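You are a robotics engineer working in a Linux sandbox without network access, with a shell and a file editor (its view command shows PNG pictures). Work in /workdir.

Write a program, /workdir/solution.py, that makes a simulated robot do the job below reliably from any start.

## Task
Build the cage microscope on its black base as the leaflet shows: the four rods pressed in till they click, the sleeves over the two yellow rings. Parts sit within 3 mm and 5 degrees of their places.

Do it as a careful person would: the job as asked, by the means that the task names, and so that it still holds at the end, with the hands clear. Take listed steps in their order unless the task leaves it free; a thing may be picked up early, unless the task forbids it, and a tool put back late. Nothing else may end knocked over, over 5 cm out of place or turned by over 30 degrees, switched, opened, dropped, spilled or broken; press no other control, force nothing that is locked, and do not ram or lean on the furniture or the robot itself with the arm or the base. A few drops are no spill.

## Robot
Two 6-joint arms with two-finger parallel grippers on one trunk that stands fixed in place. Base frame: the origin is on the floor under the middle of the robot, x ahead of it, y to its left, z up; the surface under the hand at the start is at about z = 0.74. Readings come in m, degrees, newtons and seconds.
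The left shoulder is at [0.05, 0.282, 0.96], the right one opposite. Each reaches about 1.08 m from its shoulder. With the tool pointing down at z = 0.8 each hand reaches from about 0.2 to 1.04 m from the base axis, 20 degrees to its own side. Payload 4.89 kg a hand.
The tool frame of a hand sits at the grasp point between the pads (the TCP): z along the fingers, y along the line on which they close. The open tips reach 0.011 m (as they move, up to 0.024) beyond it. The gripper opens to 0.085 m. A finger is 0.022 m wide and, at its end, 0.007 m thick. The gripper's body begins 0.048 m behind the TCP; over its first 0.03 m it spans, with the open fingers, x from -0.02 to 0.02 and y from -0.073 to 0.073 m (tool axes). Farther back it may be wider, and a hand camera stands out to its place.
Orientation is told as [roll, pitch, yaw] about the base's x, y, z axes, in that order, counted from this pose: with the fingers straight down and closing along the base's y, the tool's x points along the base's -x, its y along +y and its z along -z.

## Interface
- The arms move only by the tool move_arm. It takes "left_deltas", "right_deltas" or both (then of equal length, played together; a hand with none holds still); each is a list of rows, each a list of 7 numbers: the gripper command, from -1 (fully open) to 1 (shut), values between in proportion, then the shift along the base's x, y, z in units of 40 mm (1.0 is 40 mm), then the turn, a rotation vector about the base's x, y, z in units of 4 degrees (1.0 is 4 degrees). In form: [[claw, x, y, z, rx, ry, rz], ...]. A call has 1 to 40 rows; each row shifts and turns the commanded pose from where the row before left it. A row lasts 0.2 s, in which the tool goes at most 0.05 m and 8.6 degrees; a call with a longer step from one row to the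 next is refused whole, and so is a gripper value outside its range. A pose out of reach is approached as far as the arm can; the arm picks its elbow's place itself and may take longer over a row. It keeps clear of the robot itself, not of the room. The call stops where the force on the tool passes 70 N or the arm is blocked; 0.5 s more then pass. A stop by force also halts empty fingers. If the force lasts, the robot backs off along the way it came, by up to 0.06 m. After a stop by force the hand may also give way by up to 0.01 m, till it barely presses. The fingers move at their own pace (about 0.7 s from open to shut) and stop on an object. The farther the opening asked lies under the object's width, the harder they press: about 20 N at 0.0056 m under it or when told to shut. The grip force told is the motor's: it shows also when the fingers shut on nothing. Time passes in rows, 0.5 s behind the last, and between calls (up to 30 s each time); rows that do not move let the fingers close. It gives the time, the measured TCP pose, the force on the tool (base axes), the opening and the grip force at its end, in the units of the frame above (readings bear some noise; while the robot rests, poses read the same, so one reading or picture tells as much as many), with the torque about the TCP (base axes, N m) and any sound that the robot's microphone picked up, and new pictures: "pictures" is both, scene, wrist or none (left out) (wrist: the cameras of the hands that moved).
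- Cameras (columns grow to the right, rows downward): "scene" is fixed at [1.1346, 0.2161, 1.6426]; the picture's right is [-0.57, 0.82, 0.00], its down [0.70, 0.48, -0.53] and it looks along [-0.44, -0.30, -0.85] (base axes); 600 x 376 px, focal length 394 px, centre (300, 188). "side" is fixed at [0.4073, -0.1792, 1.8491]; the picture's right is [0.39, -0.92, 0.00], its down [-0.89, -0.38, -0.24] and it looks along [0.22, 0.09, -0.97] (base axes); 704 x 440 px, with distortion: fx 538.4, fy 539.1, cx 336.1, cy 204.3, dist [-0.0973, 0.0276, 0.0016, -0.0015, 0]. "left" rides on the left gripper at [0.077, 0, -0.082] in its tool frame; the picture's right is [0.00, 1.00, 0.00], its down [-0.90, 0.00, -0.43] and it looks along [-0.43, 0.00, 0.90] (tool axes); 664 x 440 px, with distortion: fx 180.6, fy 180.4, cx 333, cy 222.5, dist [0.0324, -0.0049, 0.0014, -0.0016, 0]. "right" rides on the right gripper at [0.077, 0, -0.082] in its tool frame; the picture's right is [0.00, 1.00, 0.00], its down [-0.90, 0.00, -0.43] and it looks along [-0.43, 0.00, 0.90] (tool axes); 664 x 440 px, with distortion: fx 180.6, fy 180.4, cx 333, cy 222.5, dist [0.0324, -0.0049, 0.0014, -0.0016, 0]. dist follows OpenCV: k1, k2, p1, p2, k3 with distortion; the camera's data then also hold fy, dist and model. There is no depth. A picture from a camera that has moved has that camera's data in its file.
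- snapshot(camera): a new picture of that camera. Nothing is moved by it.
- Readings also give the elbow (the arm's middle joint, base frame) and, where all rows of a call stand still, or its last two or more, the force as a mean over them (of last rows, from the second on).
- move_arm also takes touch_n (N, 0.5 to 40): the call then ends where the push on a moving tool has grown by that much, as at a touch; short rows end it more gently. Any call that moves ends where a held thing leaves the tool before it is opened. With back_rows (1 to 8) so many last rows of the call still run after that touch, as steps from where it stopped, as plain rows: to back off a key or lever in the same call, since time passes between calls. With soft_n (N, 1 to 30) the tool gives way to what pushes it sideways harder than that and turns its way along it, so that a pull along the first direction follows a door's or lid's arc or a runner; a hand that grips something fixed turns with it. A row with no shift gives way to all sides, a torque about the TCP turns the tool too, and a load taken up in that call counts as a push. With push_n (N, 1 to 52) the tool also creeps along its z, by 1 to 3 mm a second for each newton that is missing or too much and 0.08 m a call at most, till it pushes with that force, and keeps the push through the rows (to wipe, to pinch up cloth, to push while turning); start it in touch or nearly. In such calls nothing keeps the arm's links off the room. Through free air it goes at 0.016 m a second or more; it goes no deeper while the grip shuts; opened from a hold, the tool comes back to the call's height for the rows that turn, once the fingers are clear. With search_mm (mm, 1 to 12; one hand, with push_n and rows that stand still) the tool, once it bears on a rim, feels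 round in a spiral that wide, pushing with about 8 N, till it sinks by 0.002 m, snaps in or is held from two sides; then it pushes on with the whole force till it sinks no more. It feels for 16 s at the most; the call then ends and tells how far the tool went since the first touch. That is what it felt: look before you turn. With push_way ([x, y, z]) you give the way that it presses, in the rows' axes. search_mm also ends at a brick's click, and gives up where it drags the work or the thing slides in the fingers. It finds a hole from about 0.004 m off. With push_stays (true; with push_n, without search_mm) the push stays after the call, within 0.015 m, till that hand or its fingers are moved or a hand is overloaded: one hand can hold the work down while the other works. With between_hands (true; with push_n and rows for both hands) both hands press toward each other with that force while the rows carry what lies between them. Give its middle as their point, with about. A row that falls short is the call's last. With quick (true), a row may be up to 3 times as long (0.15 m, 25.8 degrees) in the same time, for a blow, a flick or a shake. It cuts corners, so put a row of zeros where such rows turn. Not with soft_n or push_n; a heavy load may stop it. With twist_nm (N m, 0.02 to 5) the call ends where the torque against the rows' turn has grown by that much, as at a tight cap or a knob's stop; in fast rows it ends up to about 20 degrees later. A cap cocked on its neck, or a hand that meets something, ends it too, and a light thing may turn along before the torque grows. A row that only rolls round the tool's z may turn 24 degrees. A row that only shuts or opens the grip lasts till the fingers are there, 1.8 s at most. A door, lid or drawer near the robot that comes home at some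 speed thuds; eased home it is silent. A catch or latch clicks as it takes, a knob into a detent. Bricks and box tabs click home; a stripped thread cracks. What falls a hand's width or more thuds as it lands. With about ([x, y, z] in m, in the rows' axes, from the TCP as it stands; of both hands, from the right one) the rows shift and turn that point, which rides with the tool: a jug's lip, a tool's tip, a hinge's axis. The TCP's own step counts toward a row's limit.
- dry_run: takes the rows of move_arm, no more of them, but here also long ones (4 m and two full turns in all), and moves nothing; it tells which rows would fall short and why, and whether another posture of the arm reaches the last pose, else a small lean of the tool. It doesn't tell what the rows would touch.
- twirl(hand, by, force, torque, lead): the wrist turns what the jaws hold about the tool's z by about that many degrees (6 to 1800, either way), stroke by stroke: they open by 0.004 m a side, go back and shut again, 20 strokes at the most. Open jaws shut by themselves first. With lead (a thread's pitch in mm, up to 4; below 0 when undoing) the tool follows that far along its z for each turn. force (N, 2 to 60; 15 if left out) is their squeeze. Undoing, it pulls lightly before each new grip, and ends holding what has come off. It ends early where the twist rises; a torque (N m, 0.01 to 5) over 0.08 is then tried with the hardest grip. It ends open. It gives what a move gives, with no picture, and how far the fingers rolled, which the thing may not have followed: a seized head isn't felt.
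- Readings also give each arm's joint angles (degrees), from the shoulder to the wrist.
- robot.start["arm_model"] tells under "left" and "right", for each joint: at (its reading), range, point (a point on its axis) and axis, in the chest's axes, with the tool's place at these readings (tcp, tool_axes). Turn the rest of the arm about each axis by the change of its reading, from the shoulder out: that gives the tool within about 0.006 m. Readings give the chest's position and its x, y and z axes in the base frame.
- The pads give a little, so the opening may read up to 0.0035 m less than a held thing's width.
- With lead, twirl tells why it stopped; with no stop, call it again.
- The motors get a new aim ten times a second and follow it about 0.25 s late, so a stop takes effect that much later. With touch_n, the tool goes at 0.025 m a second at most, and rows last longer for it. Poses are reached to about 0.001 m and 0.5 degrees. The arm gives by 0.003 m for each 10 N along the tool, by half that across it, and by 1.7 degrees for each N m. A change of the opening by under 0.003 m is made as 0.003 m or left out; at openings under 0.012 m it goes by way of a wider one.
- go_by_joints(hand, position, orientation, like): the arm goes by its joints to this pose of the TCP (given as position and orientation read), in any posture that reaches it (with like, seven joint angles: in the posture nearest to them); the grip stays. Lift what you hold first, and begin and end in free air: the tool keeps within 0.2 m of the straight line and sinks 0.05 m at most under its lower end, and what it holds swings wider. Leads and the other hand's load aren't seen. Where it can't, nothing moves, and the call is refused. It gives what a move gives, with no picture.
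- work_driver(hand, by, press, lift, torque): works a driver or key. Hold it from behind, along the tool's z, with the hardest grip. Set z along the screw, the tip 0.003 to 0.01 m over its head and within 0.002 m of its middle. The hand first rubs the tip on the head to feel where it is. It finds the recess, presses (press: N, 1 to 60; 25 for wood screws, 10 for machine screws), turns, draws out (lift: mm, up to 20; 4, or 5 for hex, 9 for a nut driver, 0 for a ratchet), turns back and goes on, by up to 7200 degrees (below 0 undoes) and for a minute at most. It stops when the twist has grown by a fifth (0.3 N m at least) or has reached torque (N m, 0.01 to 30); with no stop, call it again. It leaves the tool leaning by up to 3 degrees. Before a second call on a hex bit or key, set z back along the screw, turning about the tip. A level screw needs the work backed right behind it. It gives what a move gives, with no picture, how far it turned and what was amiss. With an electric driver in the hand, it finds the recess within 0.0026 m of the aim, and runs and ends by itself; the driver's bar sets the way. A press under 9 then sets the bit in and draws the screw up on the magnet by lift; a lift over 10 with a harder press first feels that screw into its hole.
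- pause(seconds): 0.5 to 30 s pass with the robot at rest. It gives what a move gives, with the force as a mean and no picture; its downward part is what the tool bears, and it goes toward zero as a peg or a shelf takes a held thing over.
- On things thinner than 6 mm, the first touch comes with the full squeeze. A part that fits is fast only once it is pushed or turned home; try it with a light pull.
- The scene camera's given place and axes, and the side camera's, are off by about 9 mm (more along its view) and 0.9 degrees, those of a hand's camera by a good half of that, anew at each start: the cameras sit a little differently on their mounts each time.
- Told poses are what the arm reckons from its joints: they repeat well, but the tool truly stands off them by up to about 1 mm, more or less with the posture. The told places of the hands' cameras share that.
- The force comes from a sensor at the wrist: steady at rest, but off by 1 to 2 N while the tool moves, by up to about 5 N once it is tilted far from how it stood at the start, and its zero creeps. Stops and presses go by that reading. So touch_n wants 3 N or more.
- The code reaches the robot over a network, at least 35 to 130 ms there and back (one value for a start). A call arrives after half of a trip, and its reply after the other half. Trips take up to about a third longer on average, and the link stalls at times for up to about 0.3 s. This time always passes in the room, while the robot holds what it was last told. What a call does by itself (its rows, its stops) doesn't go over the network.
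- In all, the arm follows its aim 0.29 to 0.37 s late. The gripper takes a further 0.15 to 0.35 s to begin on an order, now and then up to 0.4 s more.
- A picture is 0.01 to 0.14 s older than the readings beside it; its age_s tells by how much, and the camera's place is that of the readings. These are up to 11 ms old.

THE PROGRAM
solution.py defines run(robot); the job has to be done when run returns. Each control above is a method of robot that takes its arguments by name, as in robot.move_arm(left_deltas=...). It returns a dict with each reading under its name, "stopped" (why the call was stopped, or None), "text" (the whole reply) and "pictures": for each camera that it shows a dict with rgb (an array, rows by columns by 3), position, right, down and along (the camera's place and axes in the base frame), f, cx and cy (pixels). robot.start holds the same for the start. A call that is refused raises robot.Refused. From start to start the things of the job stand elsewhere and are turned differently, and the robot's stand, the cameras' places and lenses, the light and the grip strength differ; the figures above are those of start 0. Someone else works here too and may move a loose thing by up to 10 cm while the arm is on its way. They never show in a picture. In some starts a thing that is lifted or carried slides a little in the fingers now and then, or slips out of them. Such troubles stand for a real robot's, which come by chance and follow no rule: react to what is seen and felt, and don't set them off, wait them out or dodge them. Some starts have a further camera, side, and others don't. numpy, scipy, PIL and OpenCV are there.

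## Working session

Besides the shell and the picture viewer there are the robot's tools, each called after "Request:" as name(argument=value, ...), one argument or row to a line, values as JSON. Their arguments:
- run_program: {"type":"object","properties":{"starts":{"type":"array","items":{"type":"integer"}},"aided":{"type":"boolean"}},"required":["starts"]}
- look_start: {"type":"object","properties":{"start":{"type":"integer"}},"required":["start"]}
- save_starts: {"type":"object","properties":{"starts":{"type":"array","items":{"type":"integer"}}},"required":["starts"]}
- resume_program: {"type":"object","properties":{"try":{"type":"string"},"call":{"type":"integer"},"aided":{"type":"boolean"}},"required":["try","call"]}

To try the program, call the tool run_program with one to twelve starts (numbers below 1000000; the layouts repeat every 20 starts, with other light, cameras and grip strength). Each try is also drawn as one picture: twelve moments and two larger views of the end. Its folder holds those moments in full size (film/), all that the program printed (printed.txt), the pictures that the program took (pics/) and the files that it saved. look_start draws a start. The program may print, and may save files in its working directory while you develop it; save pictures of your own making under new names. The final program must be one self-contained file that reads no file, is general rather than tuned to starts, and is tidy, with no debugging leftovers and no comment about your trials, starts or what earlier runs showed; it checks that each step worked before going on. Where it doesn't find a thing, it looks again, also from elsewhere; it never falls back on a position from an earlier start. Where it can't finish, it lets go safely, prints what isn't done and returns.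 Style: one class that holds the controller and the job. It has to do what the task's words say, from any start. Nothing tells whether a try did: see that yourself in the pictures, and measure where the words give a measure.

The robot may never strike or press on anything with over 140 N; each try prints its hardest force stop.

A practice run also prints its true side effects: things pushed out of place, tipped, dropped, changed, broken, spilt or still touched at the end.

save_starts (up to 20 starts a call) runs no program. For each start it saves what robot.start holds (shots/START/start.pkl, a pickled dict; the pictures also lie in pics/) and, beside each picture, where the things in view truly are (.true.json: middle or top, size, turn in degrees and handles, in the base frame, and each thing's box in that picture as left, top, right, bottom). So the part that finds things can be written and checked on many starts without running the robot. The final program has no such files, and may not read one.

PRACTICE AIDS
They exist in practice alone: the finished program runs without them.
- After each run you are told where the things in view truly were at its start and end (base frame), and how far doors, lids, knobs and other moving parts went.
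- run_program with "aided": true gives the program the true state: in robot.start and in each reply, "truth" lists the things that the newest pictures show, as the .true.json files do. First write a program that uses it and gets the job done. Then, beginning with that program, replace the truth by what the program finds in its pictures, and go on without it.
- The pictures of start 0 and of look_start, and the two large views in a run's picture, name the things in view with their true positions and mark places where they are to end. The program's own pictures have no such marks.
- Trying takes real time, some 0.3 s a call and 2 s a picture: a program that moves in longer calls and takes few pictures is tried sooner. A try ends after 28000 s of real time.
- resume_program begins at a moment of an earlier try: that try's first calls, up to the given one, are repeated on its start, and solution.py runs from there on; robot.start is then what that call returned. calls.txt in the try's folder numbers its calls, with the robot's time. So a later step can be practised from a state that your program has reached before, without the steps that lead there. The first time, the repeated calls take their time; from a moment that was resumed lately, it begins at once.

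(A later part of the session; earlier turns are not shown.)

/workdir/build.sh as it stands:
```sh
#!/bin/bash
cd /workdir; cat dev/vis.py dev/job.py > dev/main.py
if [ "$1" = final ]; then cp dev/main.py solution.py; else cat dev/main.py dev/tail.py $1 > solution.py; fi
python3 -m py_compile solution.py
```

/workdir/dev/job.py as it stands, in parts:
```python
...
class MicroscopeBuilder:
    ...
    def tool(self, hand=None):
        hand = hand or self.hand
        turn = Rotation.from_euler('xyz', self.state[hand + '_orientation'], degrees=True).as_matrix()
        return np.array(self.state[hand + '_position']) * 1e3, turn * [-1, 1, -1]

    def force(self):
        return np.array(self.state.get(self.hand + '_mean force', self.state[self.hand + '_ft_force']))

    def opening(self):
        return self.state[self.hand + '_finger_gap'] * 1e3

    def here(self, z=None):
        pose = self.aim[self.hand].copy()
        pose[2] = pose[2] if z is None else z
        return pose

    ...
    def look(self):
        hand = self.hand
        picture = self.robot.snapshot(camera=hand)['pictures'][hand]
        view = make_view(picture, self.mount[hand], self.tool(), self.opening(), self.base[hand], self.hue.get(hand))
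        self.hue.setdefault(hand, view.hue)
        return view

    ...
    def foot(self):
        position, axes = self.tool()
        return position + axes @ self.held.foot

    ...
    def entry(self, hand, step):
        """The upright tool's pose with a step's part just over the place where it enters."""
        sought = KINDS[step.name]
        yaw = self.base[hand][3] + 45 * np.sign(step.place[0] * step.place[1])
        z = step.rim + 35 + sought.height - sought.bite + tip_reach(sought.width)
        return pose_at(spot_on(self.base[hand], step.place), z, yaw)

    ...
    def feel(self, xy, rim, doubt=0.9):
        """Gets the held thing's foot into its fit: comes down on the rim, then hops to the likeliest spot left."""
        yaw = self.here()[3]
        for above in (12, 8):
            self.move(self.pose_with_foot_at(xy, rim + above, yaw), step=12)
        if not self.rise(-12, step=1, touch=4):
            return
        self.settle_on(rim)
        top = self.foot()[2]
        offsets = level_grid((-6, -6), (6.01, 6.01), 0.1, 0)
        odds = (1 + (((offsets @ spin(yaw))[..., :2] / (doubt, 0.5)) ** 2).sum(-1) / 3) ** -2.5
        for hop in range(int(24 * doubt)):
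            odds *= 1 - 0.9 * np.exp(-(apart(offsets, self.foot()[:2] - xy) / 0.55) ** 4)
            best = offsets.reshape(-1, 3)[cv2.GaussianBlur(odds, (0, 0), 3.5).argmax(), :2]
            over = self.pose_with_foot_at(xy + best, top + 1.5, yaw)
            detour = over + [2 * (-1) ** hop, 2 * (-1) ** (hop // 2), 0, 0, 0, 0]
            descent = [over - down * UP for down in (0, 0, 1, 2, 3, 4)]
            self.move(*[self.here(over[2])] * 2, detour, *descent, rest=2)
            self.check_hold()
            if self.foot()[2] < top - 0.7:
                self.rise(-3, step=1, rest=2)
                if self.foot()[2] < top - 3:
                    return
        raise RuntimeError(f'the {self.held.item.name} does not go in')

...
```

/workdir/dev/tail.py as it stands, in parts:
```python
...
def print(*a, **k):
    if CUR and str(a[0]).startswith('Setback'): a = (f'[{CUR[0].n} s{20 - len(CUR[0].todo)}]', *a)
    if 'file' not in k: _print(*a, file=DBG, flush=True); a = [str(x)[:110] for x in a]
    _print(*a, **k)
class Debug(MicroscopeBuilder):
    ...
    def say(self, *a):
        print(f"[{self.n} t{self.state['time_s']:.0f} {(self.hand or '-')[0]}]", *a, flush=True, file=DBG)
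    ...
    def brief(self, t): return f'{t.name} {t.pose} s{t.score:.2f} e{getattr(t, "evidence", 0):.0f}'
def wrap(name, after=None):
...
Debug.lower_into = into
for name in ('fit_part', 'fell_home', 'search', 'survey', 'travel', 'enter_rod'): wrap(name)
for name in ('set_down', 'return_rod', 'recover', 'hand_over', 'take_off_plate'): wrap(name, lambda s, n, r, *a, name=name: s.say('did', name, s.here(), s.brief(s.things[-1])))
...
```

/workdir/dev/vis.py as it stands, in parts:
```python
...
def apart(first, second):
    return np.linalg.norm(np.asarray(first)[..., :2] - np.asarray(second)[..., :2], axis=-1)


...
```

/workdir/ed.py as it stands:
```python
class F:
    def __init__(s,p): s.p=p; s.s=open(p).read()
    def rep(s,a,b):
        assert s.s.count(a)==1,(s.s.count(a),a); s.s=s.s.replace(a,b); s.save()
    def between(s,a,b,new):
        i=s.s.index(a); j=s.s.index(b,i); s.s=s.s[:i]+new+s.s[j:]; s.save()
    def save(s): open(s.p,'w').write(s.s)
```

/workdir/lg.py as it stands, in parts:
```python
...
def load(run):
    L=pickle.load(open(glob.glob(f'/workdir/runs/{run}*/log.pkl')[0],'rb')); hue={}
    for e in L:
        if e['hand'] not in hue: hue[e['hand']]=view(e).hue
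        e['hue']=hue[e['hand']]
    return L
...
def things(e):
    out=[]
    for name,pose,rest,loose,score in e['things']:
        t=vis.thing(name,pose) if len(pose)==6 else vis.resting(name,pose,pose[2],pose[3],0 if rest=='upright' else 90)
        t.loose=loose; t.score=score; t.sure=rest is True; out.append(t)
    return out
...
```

```bash
cd /workdir && ls runs/038_start128; sed -n 222,232p runs/038_start128/calls.txt | cut -c1-330; cat tr.py
```

```text
calls.txt
dbg.txt
film
film.png
log.pkl
pics
printed.txt
solution.py
222 492.3 s move_arm
223 493.5 s move_arm
224 496.7 s move_arm
225 499.6 s move_arm
226 502.6 s move_arm
227 505.5 s move_arm
228 508.4 s move_arm
229 511.4 s move_arm
230 514.3 s move_arm
231 517.3 s move_arm
232 520.2 s move_arm
"""usage: tr.py RUN name a b : truth of a thing in the logged views"""
from lg import *
L=load(sys.argv[1]); a,b=int(sys.argv[3]),int(sys.argv[4])
for e in L:
    if a<=e['n']<=b and e['truth']:
        out=[]
        for t in e['truth']:
            if NAME.get(t.get('name') or t.get('thing'))==sys.argv[2]:
                out.append(str({k:(np.round(np.array(v)*1e3,1).tolist() if k in('middle','size','top') else v) for k,v in t.items() if k not in('name','box','handles')}))
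        print(e['n'],e['tag'][-1:],*out)
```

```bash
cd /workdir && cat mkres.py; cat dev/x_resume.py | cut -c1-200; export OMP_NUM_THREADS=1; python3 - <<'E'
from lg import *
for r,a,b in (('038_start128',205,250),('038_start129',340,400)):
    print([(e['n'],e['tag'][-1:],e['hand'][0]) for e in load(r) if a<=e['n']<=b])
E
```

```text
"""mkres.py RUN N [upset] -> dev/x_resume.py : state of the logged view N (resume at call N-1)"""
from lg import *
L=load(sys.argv[1]); e=[x for x in L if x['n']==int(sys.argv[2])][0]
hue={x['hand']:x['hue'].tolist() for x in L}
ls=lambda d:{k:np.asarray(v).tolist() for k,v in d.items()}
S=dict(hue=hue,hand=e['hand'],step=e['step'],things=[(n,p.tolist(),bool(l),float(s)) for n,p,_,l,s in e['things']],**{k:ls(v) for k,v in e['memo'].items()})
st=pickle.load(open('shots/0/start.pkl','rb'))
model={h:{'point':[np.asarray(st['arm_model'][h]['point'][0]).tolist()]} for h in ('left','right')}
open('dev/x_resume.py','w').write(f'''
S = {S!r}
class Resumed(Debug):
    def __init__(self, robot):
        robot.start.setdefault('arm_model', {model!r})
        super().__init__(robot)
        for k in ('aim', 'trim', 'mount', 'base', 'hue'): setattr(self, k, {{h: np.array(v) for h, v in S[k].items()}})
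        self.gap, self.hand, self.todo, self.n = S['gap'], S['hand'], STEPS[S['step']:], {int(sys.argv[2])-1}
        self.things = [changed(thing(n, p, s), loose=l) for n, p, l, s in S['things']]
    def prepare(self):
        if {len(sys.argv)>3}:
            try: self.recover(self.todo[0])
            except RuntimeError as e: print('Setback:', e); self.recover(self.todo[0])
Debug = Resumed
''')

S = {'hue': {'right': [0.6293015480041504, 0.5862281918525696, 0.5102117657661438], 'left': [0.6360606551170349, 0.585667073726654, 0.5024151802062988]}, 'hand': 'right', 'step': 9, 'things': [('base'
class Resumed(Debug):
    def __init__(self, robot):
        robot.start.setdefault('arm_model', {'left': {'point': [[0.06, 0.42, 0.0]]}, 'right': {'point': [[0.06, -0.42, 0.0]]}})
        super().__init__(robot)
        for k in ('aim', 'trim', 'mount', 'base', 'hue'): setattr(self, k, {h: np.array(v) for h, v in S[k].items()})
        self.gap, self.hand, self.todo, self.n = S['gap'], S['hand'], STEPS[S['step']:], 431
        self.things = [changed(thing(n, p, s), loose=l) for n, p, l, s in S['things']]
    def prepare(self):
        if True:
            try: self.recover(self.todo[0])
            except RuntimeError as e: print('Setback:', e); self.recover(self.todo[0])
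Debug = Resumed
[(212, ['fit_part'], 'l'), (216, ['pick'], 'r')]
[(340, ['fell_home'], 'r'), (342, ['fell_home'], 'r'), (344, ['fell_home'], 'r'), (348, ['pick'], 'l'), (386, ['search'], 'l'), (388, ['search'], 'l'), (390, ['search'], 'l'), (392, ['inspect'], 'l'), (394, ['inspect'], 'l'), (396, ['inspect'], 'l'), (399, ['pick'], 'l')]
```

```bash
cd /workdir && export OMP_NUM_THREADS=1; cat > dev/x_verb.py <<'E'

class Verb(Debug):
    def play(self, rows, **o):
        r = super().play(rows, **o)
        if self.held: self.say('   foot', np.round(self.foot() - self.entry(self.hand, self.todo[0])[:3] * [1, 1, 0], 2).tolist(), 'aim', round(self.here()[2] - self.tool()[0][2], 1), self.force(), r, round(self.opening(), 1))
        return r
    def settle_on(self, *a, **k):
        self.look(); return super().settle_on(*a, **k)
    def tick_off(self): raise LookupError('stop')
    def recover(self, step): self.look(); raise LookupError('stop')
    def withdraw(self): pass
Debug = Verb
E
python3 mkres.py 038_start128 216; ./build.sh "dev/x_resume.py dev/x_verb.py"
```

```text
(no output)
```

Request:
resume_program(
  try="038_start128",
  call=215,
  aided=true,
)

```text
start 128: the program ran to its end; ended at 511 s after 15 calls; force stops 0; side effects: none; picture: runs/039_start128/film.png
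truly, at the start (base frame, m): lamp puck middle [0.752, -0.258, 0.753], turned 56.0 degrees; opal diffuser middle [0.644, -0.369, 0.745], turned -128.0 degrees; short cage sleeve middle [0.547, 0.047, 0.752], turned 152.0 degrees; short cage sleeve middle [0.616, -0.016, 0.752], turned -175.0 degrees; green cage plate middle [0.802, 0.099, 0.745], turned -14.0 degrees; short cage sleeve middle [0.615, -0.085, 0.752], turned 154.0 degrees; short cage sleeve middle [0.824, 0.248, 0.752], turned 29.0 degrees; red cage plate middle [0.603, 0.169, 0.745], turned 112.0 degrees; long cage sleeve middle [0.813, 0.325, 0.757], turned -175.0 degrees; long cage sleeve middle [0.652, -0.062, 0.757], turned 177.0 degrees; blue cage plate middle [0.744, 0.418, 0.745], turned -5.0 degrees; specimen cell middle [0.566, -0.089, 0.747], turned 54.0 degrees; cage objective middle [0.601, -0.157, 0.756], turned -86.0 degrees; draw tube middle [0.595, 0.069, 0.767], turned 90.0 degrees; cage eyepiece middle [0.538, -0.162, 0.76], turned -172.0 degrees; eyepiece cover middle [0.674, 0.081, 0.746], turned 107.0 degrees
truly, at the end (base frame, m): lamp puck middle [0.715, -0.02, 0.758], turned 54.0 degrees; opal diffuser middle [0.715, -0.02, 0.768], turned -176.0 degrees; short cage sleeve middle [0.547, 0.047, 0.752], turned 152.0 degrees; short cage sleeve middle [0.735, -0.04, 0.772], turned 146.0 degrees; green cage plate middle [0.802, 0.099, 0.745], turned -14.0 degrees; short cage sleeve middle [0.695, 0.0, 0.772], turned 100.0 degrees; short cage sleeve middle [0.824, 0.248, 0.752], turned 29.0 degrees; red cage plate middle [0.603, 0.169, 0.745], turned 112.0 degrees; long cage sleeve middle [0.813, 0.325, 0.757], turned -175.0 degrees; long cage sleeve middle [0.652, -0.062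, 0.757], turned 177.0 degrees; blue cage plate middle [0.744, 0.418, 0.745], turned -5.0 degrees; specimen cell middle [0.566, -0.089, 0.747], turned 54.0 degrees; cage objective middle [0.601, -0.157, 0.756], turned -86.0 degrees; draw tube middle [0.595, 0.069, 0.767], turned 90.0 degrees; cage eyepiece middle [0.538, -0.162, 0.76], turned -172.0 degrees; eyepiece cover middle [0.674, 0.081, 0.746], turned 107.0 degrees
Stopped: stop. Not done: short sleeve, green plate, cell, short sleeve, short sleeve, red plate, objective, long sleeve, long sleeve, b
cpu 1
```

```bash
cd /workdir && cut -c1-150 runs/039_start128/dbg.txt; sed -n 218,225p runs/038_start128/calls.txt; sed -n 218,228p runs/039_start128/calls.txt; export OMP_NUM_THREADS=1; python3 mkres.py 038_start129 399; ./build.sh "dev/x_resume.py dev/x_verb.py"
```

```text
[221 t490 r]    foot [-80.11, -84.54, 759.9] aim 0.4 [ 0.7  0.  -0.1] False 14.1
[221 t490 r] picked  short sleeve [615.7 -84.2 752.5   0.    0.    0. ] [0. 0. 0.] [-0.3  0.  34.2] 14.1
[222 t493 r]    foot [0.13, 0.35, 900.4] aim -0.4 [0.5 0.5 0.1] False 14.1
[223 t494 r]    foot [0.2, 0.81, 892.4] aim -0.4 [0.  0.  0.4] False 14.1
[224 t495 r]    foot [0.5, -0.49, 887.7] aim 0.3 [0.5 0.1 0.6] False 14.1
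[225 t498 r]    foot [-0.17, -0.25, 876.0] aim -0.0 [0.4 0.1 0.2] False 14.1
[225 t498 r]   in after 0 [-0.2 -0.2] [-0.3  0.  34.2]
[226 t504 r]    foot [0.03, -0.55, 809.4] aim -0.1 [ 0.3 -0.2 -0.1] False 14.1
[227 t507 r]    foot [-0.15, -0.32, 799.0] aim 0.2 [0.3 0.  0.7] False 14.1
[227 t507 r]   down False -0.3 [0.3 0.  0.7]
Stopped: stop. Not done: short sleeve, green plate, cell, short sleeve, short sleeve, red plate, objective, long sleeve, long sleeve, blue plate, draw
cpu 1
218 484.7 s move_arm
219 486.3 s move_arm
220 487.6 s move_arm
221 491.2 s move_arm
222 492.3 s move_arm
223 493.5 s move_arm
224 496.7 s move_arm
225 499.6 s move_arm
218 484.9 s move_arm
219 486.6 s move_arm
220 488.2 s move_arm
221 489.5 s move_arm
222 493.1 s move_arm
223 494.2 s move_arm
224 495.4 s move_arm
225 498.5 s move_arm
226 503.8 s move_arm
227 506.8 s move_arm
228 509.0 s move_arm
```

Request:
resume_program(
  try="038_start129",
  call=398,
  aided=true,
)

```text
start 129: the program ran to its end; ended at 974 s after 27 calls; force stops 0; side effects: none; picture: runs/040_start129/film.png
truly, at the start (base frame, m): lamp puck middle [0.509, -0.318, 0.753], turned 2.0 degrees; opal diffuser middle [0.481, -0.136, 0.745], turned -133.0 degrees; short cage sleeve middle [0.496, -0.014, 0.752], turned -31.0 degrees; short cage sleeve middle [0.658, -0.122, 0.752], turned 101.0 degrees; green cage plate middle [0.59, 0.139, 0.745], turned 101.0 degrees; short cage sleeve middle [0.449, 0.035, 0.752], turned 123.0 degrees; short cage sleeve middle [0.727, 0.298, 0.752], turned 180.0 degrees; red cage plate middle [0.659, 0.369, 0.745], turned 94.0 degrees; long cage sleeve middle [0.578, 0.203, 0.757], turned 125.0 degrees; long cage sleeve middle [0.721,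 0.167, 0.757], turned 96.0 degrees; blue cage plate middle [0.678, 0.08, 0.745], turned 16.0 degrees; specimen cell middle [0.667, -0.392, 0.747], turned 1.0 degrees; cage objective middle [0.634, 0.212, 0.756], turned 117.0 degrees; draw tube middle [0.5, -0.224, 0.767], turned 37.0 degrees; cage eyepiece middle [0.508, 0.045, 0.76], turned -167.0 degrees; eyepiece cover middle [0.696, -0.192, 0.746], turned 3.0 degrees
truly, at the end (base frame, m): lamp puck middle [0.614, -0.02, 0.758], turned 78.0 degrees; opal diffuser middle [0.615, -0.021, 0.771], turned -119.0 degrees; short cage sleeve middle [0.595, 0.0, 0.772], turned -82.0 degrees; short cage sleeve middle [0.635, -0.04, 0.772], turned 31.0 degrees; green cage plate middle [0.615, -0.02, 0.79], turned -90.0 degrees; short cage sleeve middle [0.635, -0.04, 0.807], turned 79.0 degrees; short cage sleeve middle [0.727, 0.298, 0.752], turned 180.0 degrees; red cage plate middle [0.659, 0.369, 0.745], turned 94.0 degrees; long cage sleeve middle [0.578, 0.203, 0.757], turned 125.0 degrees; long cage sleeve middle [0.721, 0.167, 0.757], turned 96.0 degrees; blue cage plate middle [0.679, 0.081, 0.745], turned 16.0 degrees; specimen cell middle [0.615, -0.021, 0.796], turned 9.0 degrees; cage objective middle [0.634, 0.212, 0.756], turned 117.0 degrees; draw tube middle [0.5, -0.224, 0.767], turned 37.0 degrees; cage eyepiece middle [0.508, 0.045, 0.76], turned -167.0 degrees; eyepiece cover middle [0.696, -0.192, 0.746], turned 3.0 degrees
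Stopped: stop. Not done: short sleeve, short sleeve, red plate, objective, long sleeve, long sleeve, blue plate, draw tube, eyepiece, c
cpu 1
```

```bash
cd /workdir && cut -c1-150 runs/040_start129/dbg.txt; grep -n "def feel" -A28 dev/job.py | head -5
```

```text
[404 t921 l]    foot [-150.15, -10.81, 759.6] aim 0.5 [-1.5  0.  -0.5] False 13.7
[404 t921 l] picked  short sleeve [485.8 -49.8 752.5   0.    0.    0. ] [0. 0. 0.] [-0.1  0.  34.4] 13.7
[405 t925 l]    foot [0.12, 0.54, 900.4] aim -0.4 [-1.6  0.5 -0.9] False 13.7
[406 t926 l]    foot [0.32, 0.44, 892.7] aim -0.7 [-1.4  0.7  0.2] False 13.7
[407 t927 l]    foot [0.12, 0.54, 887.8] aim 0.2 [-1.5  0.2 -0.1] False 13.7
[408 t930 l]    foot [0.32, -0.06, 879.0] aim -3.0 [-1.6 -0.4  0.3] True 13.7
[410 t933 l]    foot [0.06, -0.29, 878.8] aim -2.3 [-2.1 -0.6  4.6] False 13.7
[411 t936 l]    foot [-0.14, 0.21, 879.4] aim -2.9 [-1.7 -0.4  5. ] False 13.7
[412 t939 l]    foot [-0.2, 0.15, 879.3] aim -2.8 [-1.8 -0.5  4.8] False 13.7
[413 t942 l]    foot [-0.2, 0.35, 879.5] aim -3.0 [-1.8 -0.4  4.7] False 13.7
[414 t945 l]    foot [0.62, -0.55, 879.0] aim -2.5 [-2.9 -0.5  5.4] False 13.7
[415 t948 l]    foot [-0.5, 0.35, 879.4] aim -2.9 [-2.1 -0.4  4.8] False 13.7
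[416 t951 l]    foot [-0.6, 0.55, 879.5] aim -3.0 [-1.9 -0.7  4.7] False 13.7
[417 t954 l]    foot [0.92, -0.86, 879.1] aim -2.6 [-3.   0.6  6.2] False 13.7
[418 t957 l]    foot [-0.24, 1.2, 880.2] aim -3.7 [-2.9  0.7  7.3] False 13.7
[419 t960 l]    foot [-0.38, -0.26, 876.7] aim -0.2 [-1.7 -0.2 -0.1] False 13.7
[420 t962 l]    foot [-0.28, -0.36, 873.6] aim -0.1 [-1.5 -0.   0.1] False 13.7
[420 t962 l]   in after 12 [-0.3 -0.4] [-0.1  0.  34.4]
[421 t967 l]    foot [0.07, -0.89, 809.2] aim -0.2 [-1.7 -0.2 -0.3] False 13.7
[422 t970 l]    foot [-0.03, -0.69, 799.5] aim -0.6 [-1.4  0.  -0.2] False 13.7
[422 t970 l]   down False 0.4 [-1.4  0.  -0.2]
Stopped: stop. Not done: short sleeve, short sleeve, red plate, objective, long sleeve, long sleeve, blue plate, draw tube, eyepiece, cover
cpu 1
657:    def feel(self, xy, rim, doubt=0.9):
658-        """Gets the held thing's foot into its fit: comes down on the rim, then hops to the likeliest spot left."""
659-        yaw = self.here()[3]
660-        for above in (12, 8):
661-            self.move(self.pose_with_foot_at(xy, rim + above, yaw), step=12)
```

```bash
cd /workdir && python3 - <<'E'
from ed import F
j=F('dev/job.py')
j.rep("for hop in range(int(24 * doubt)):","for hop in range(int(34 * doubt)):")
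j.rep("odds *= 1 - 0.9 * np.exp(-(apart(offsets, self.foot()[:2] - xy) / 0.55) ** 4)","odds *= 1 - 0.8 * np.exp(-(apart(offsets, self.foot()[:2] - xy) / 0.55) ** 4)")
t=F('dev/tail.py')
t.rep("for name in ('fit_part', 'fell_home', 'search',","wrap('fell_home', lambda s, n, r, *a: s.say('HOME', r, s.brief(s.things[-1])))\nfor name in ('fit_part', 'search',")
E
awk 'length>120' dev/job.py dev/vis.py; cp dev/job.py dev/job_v2g.py; cp dev/vis.py dev/vis_v2g.py; ./build.sh
```

```text
(no output)
```

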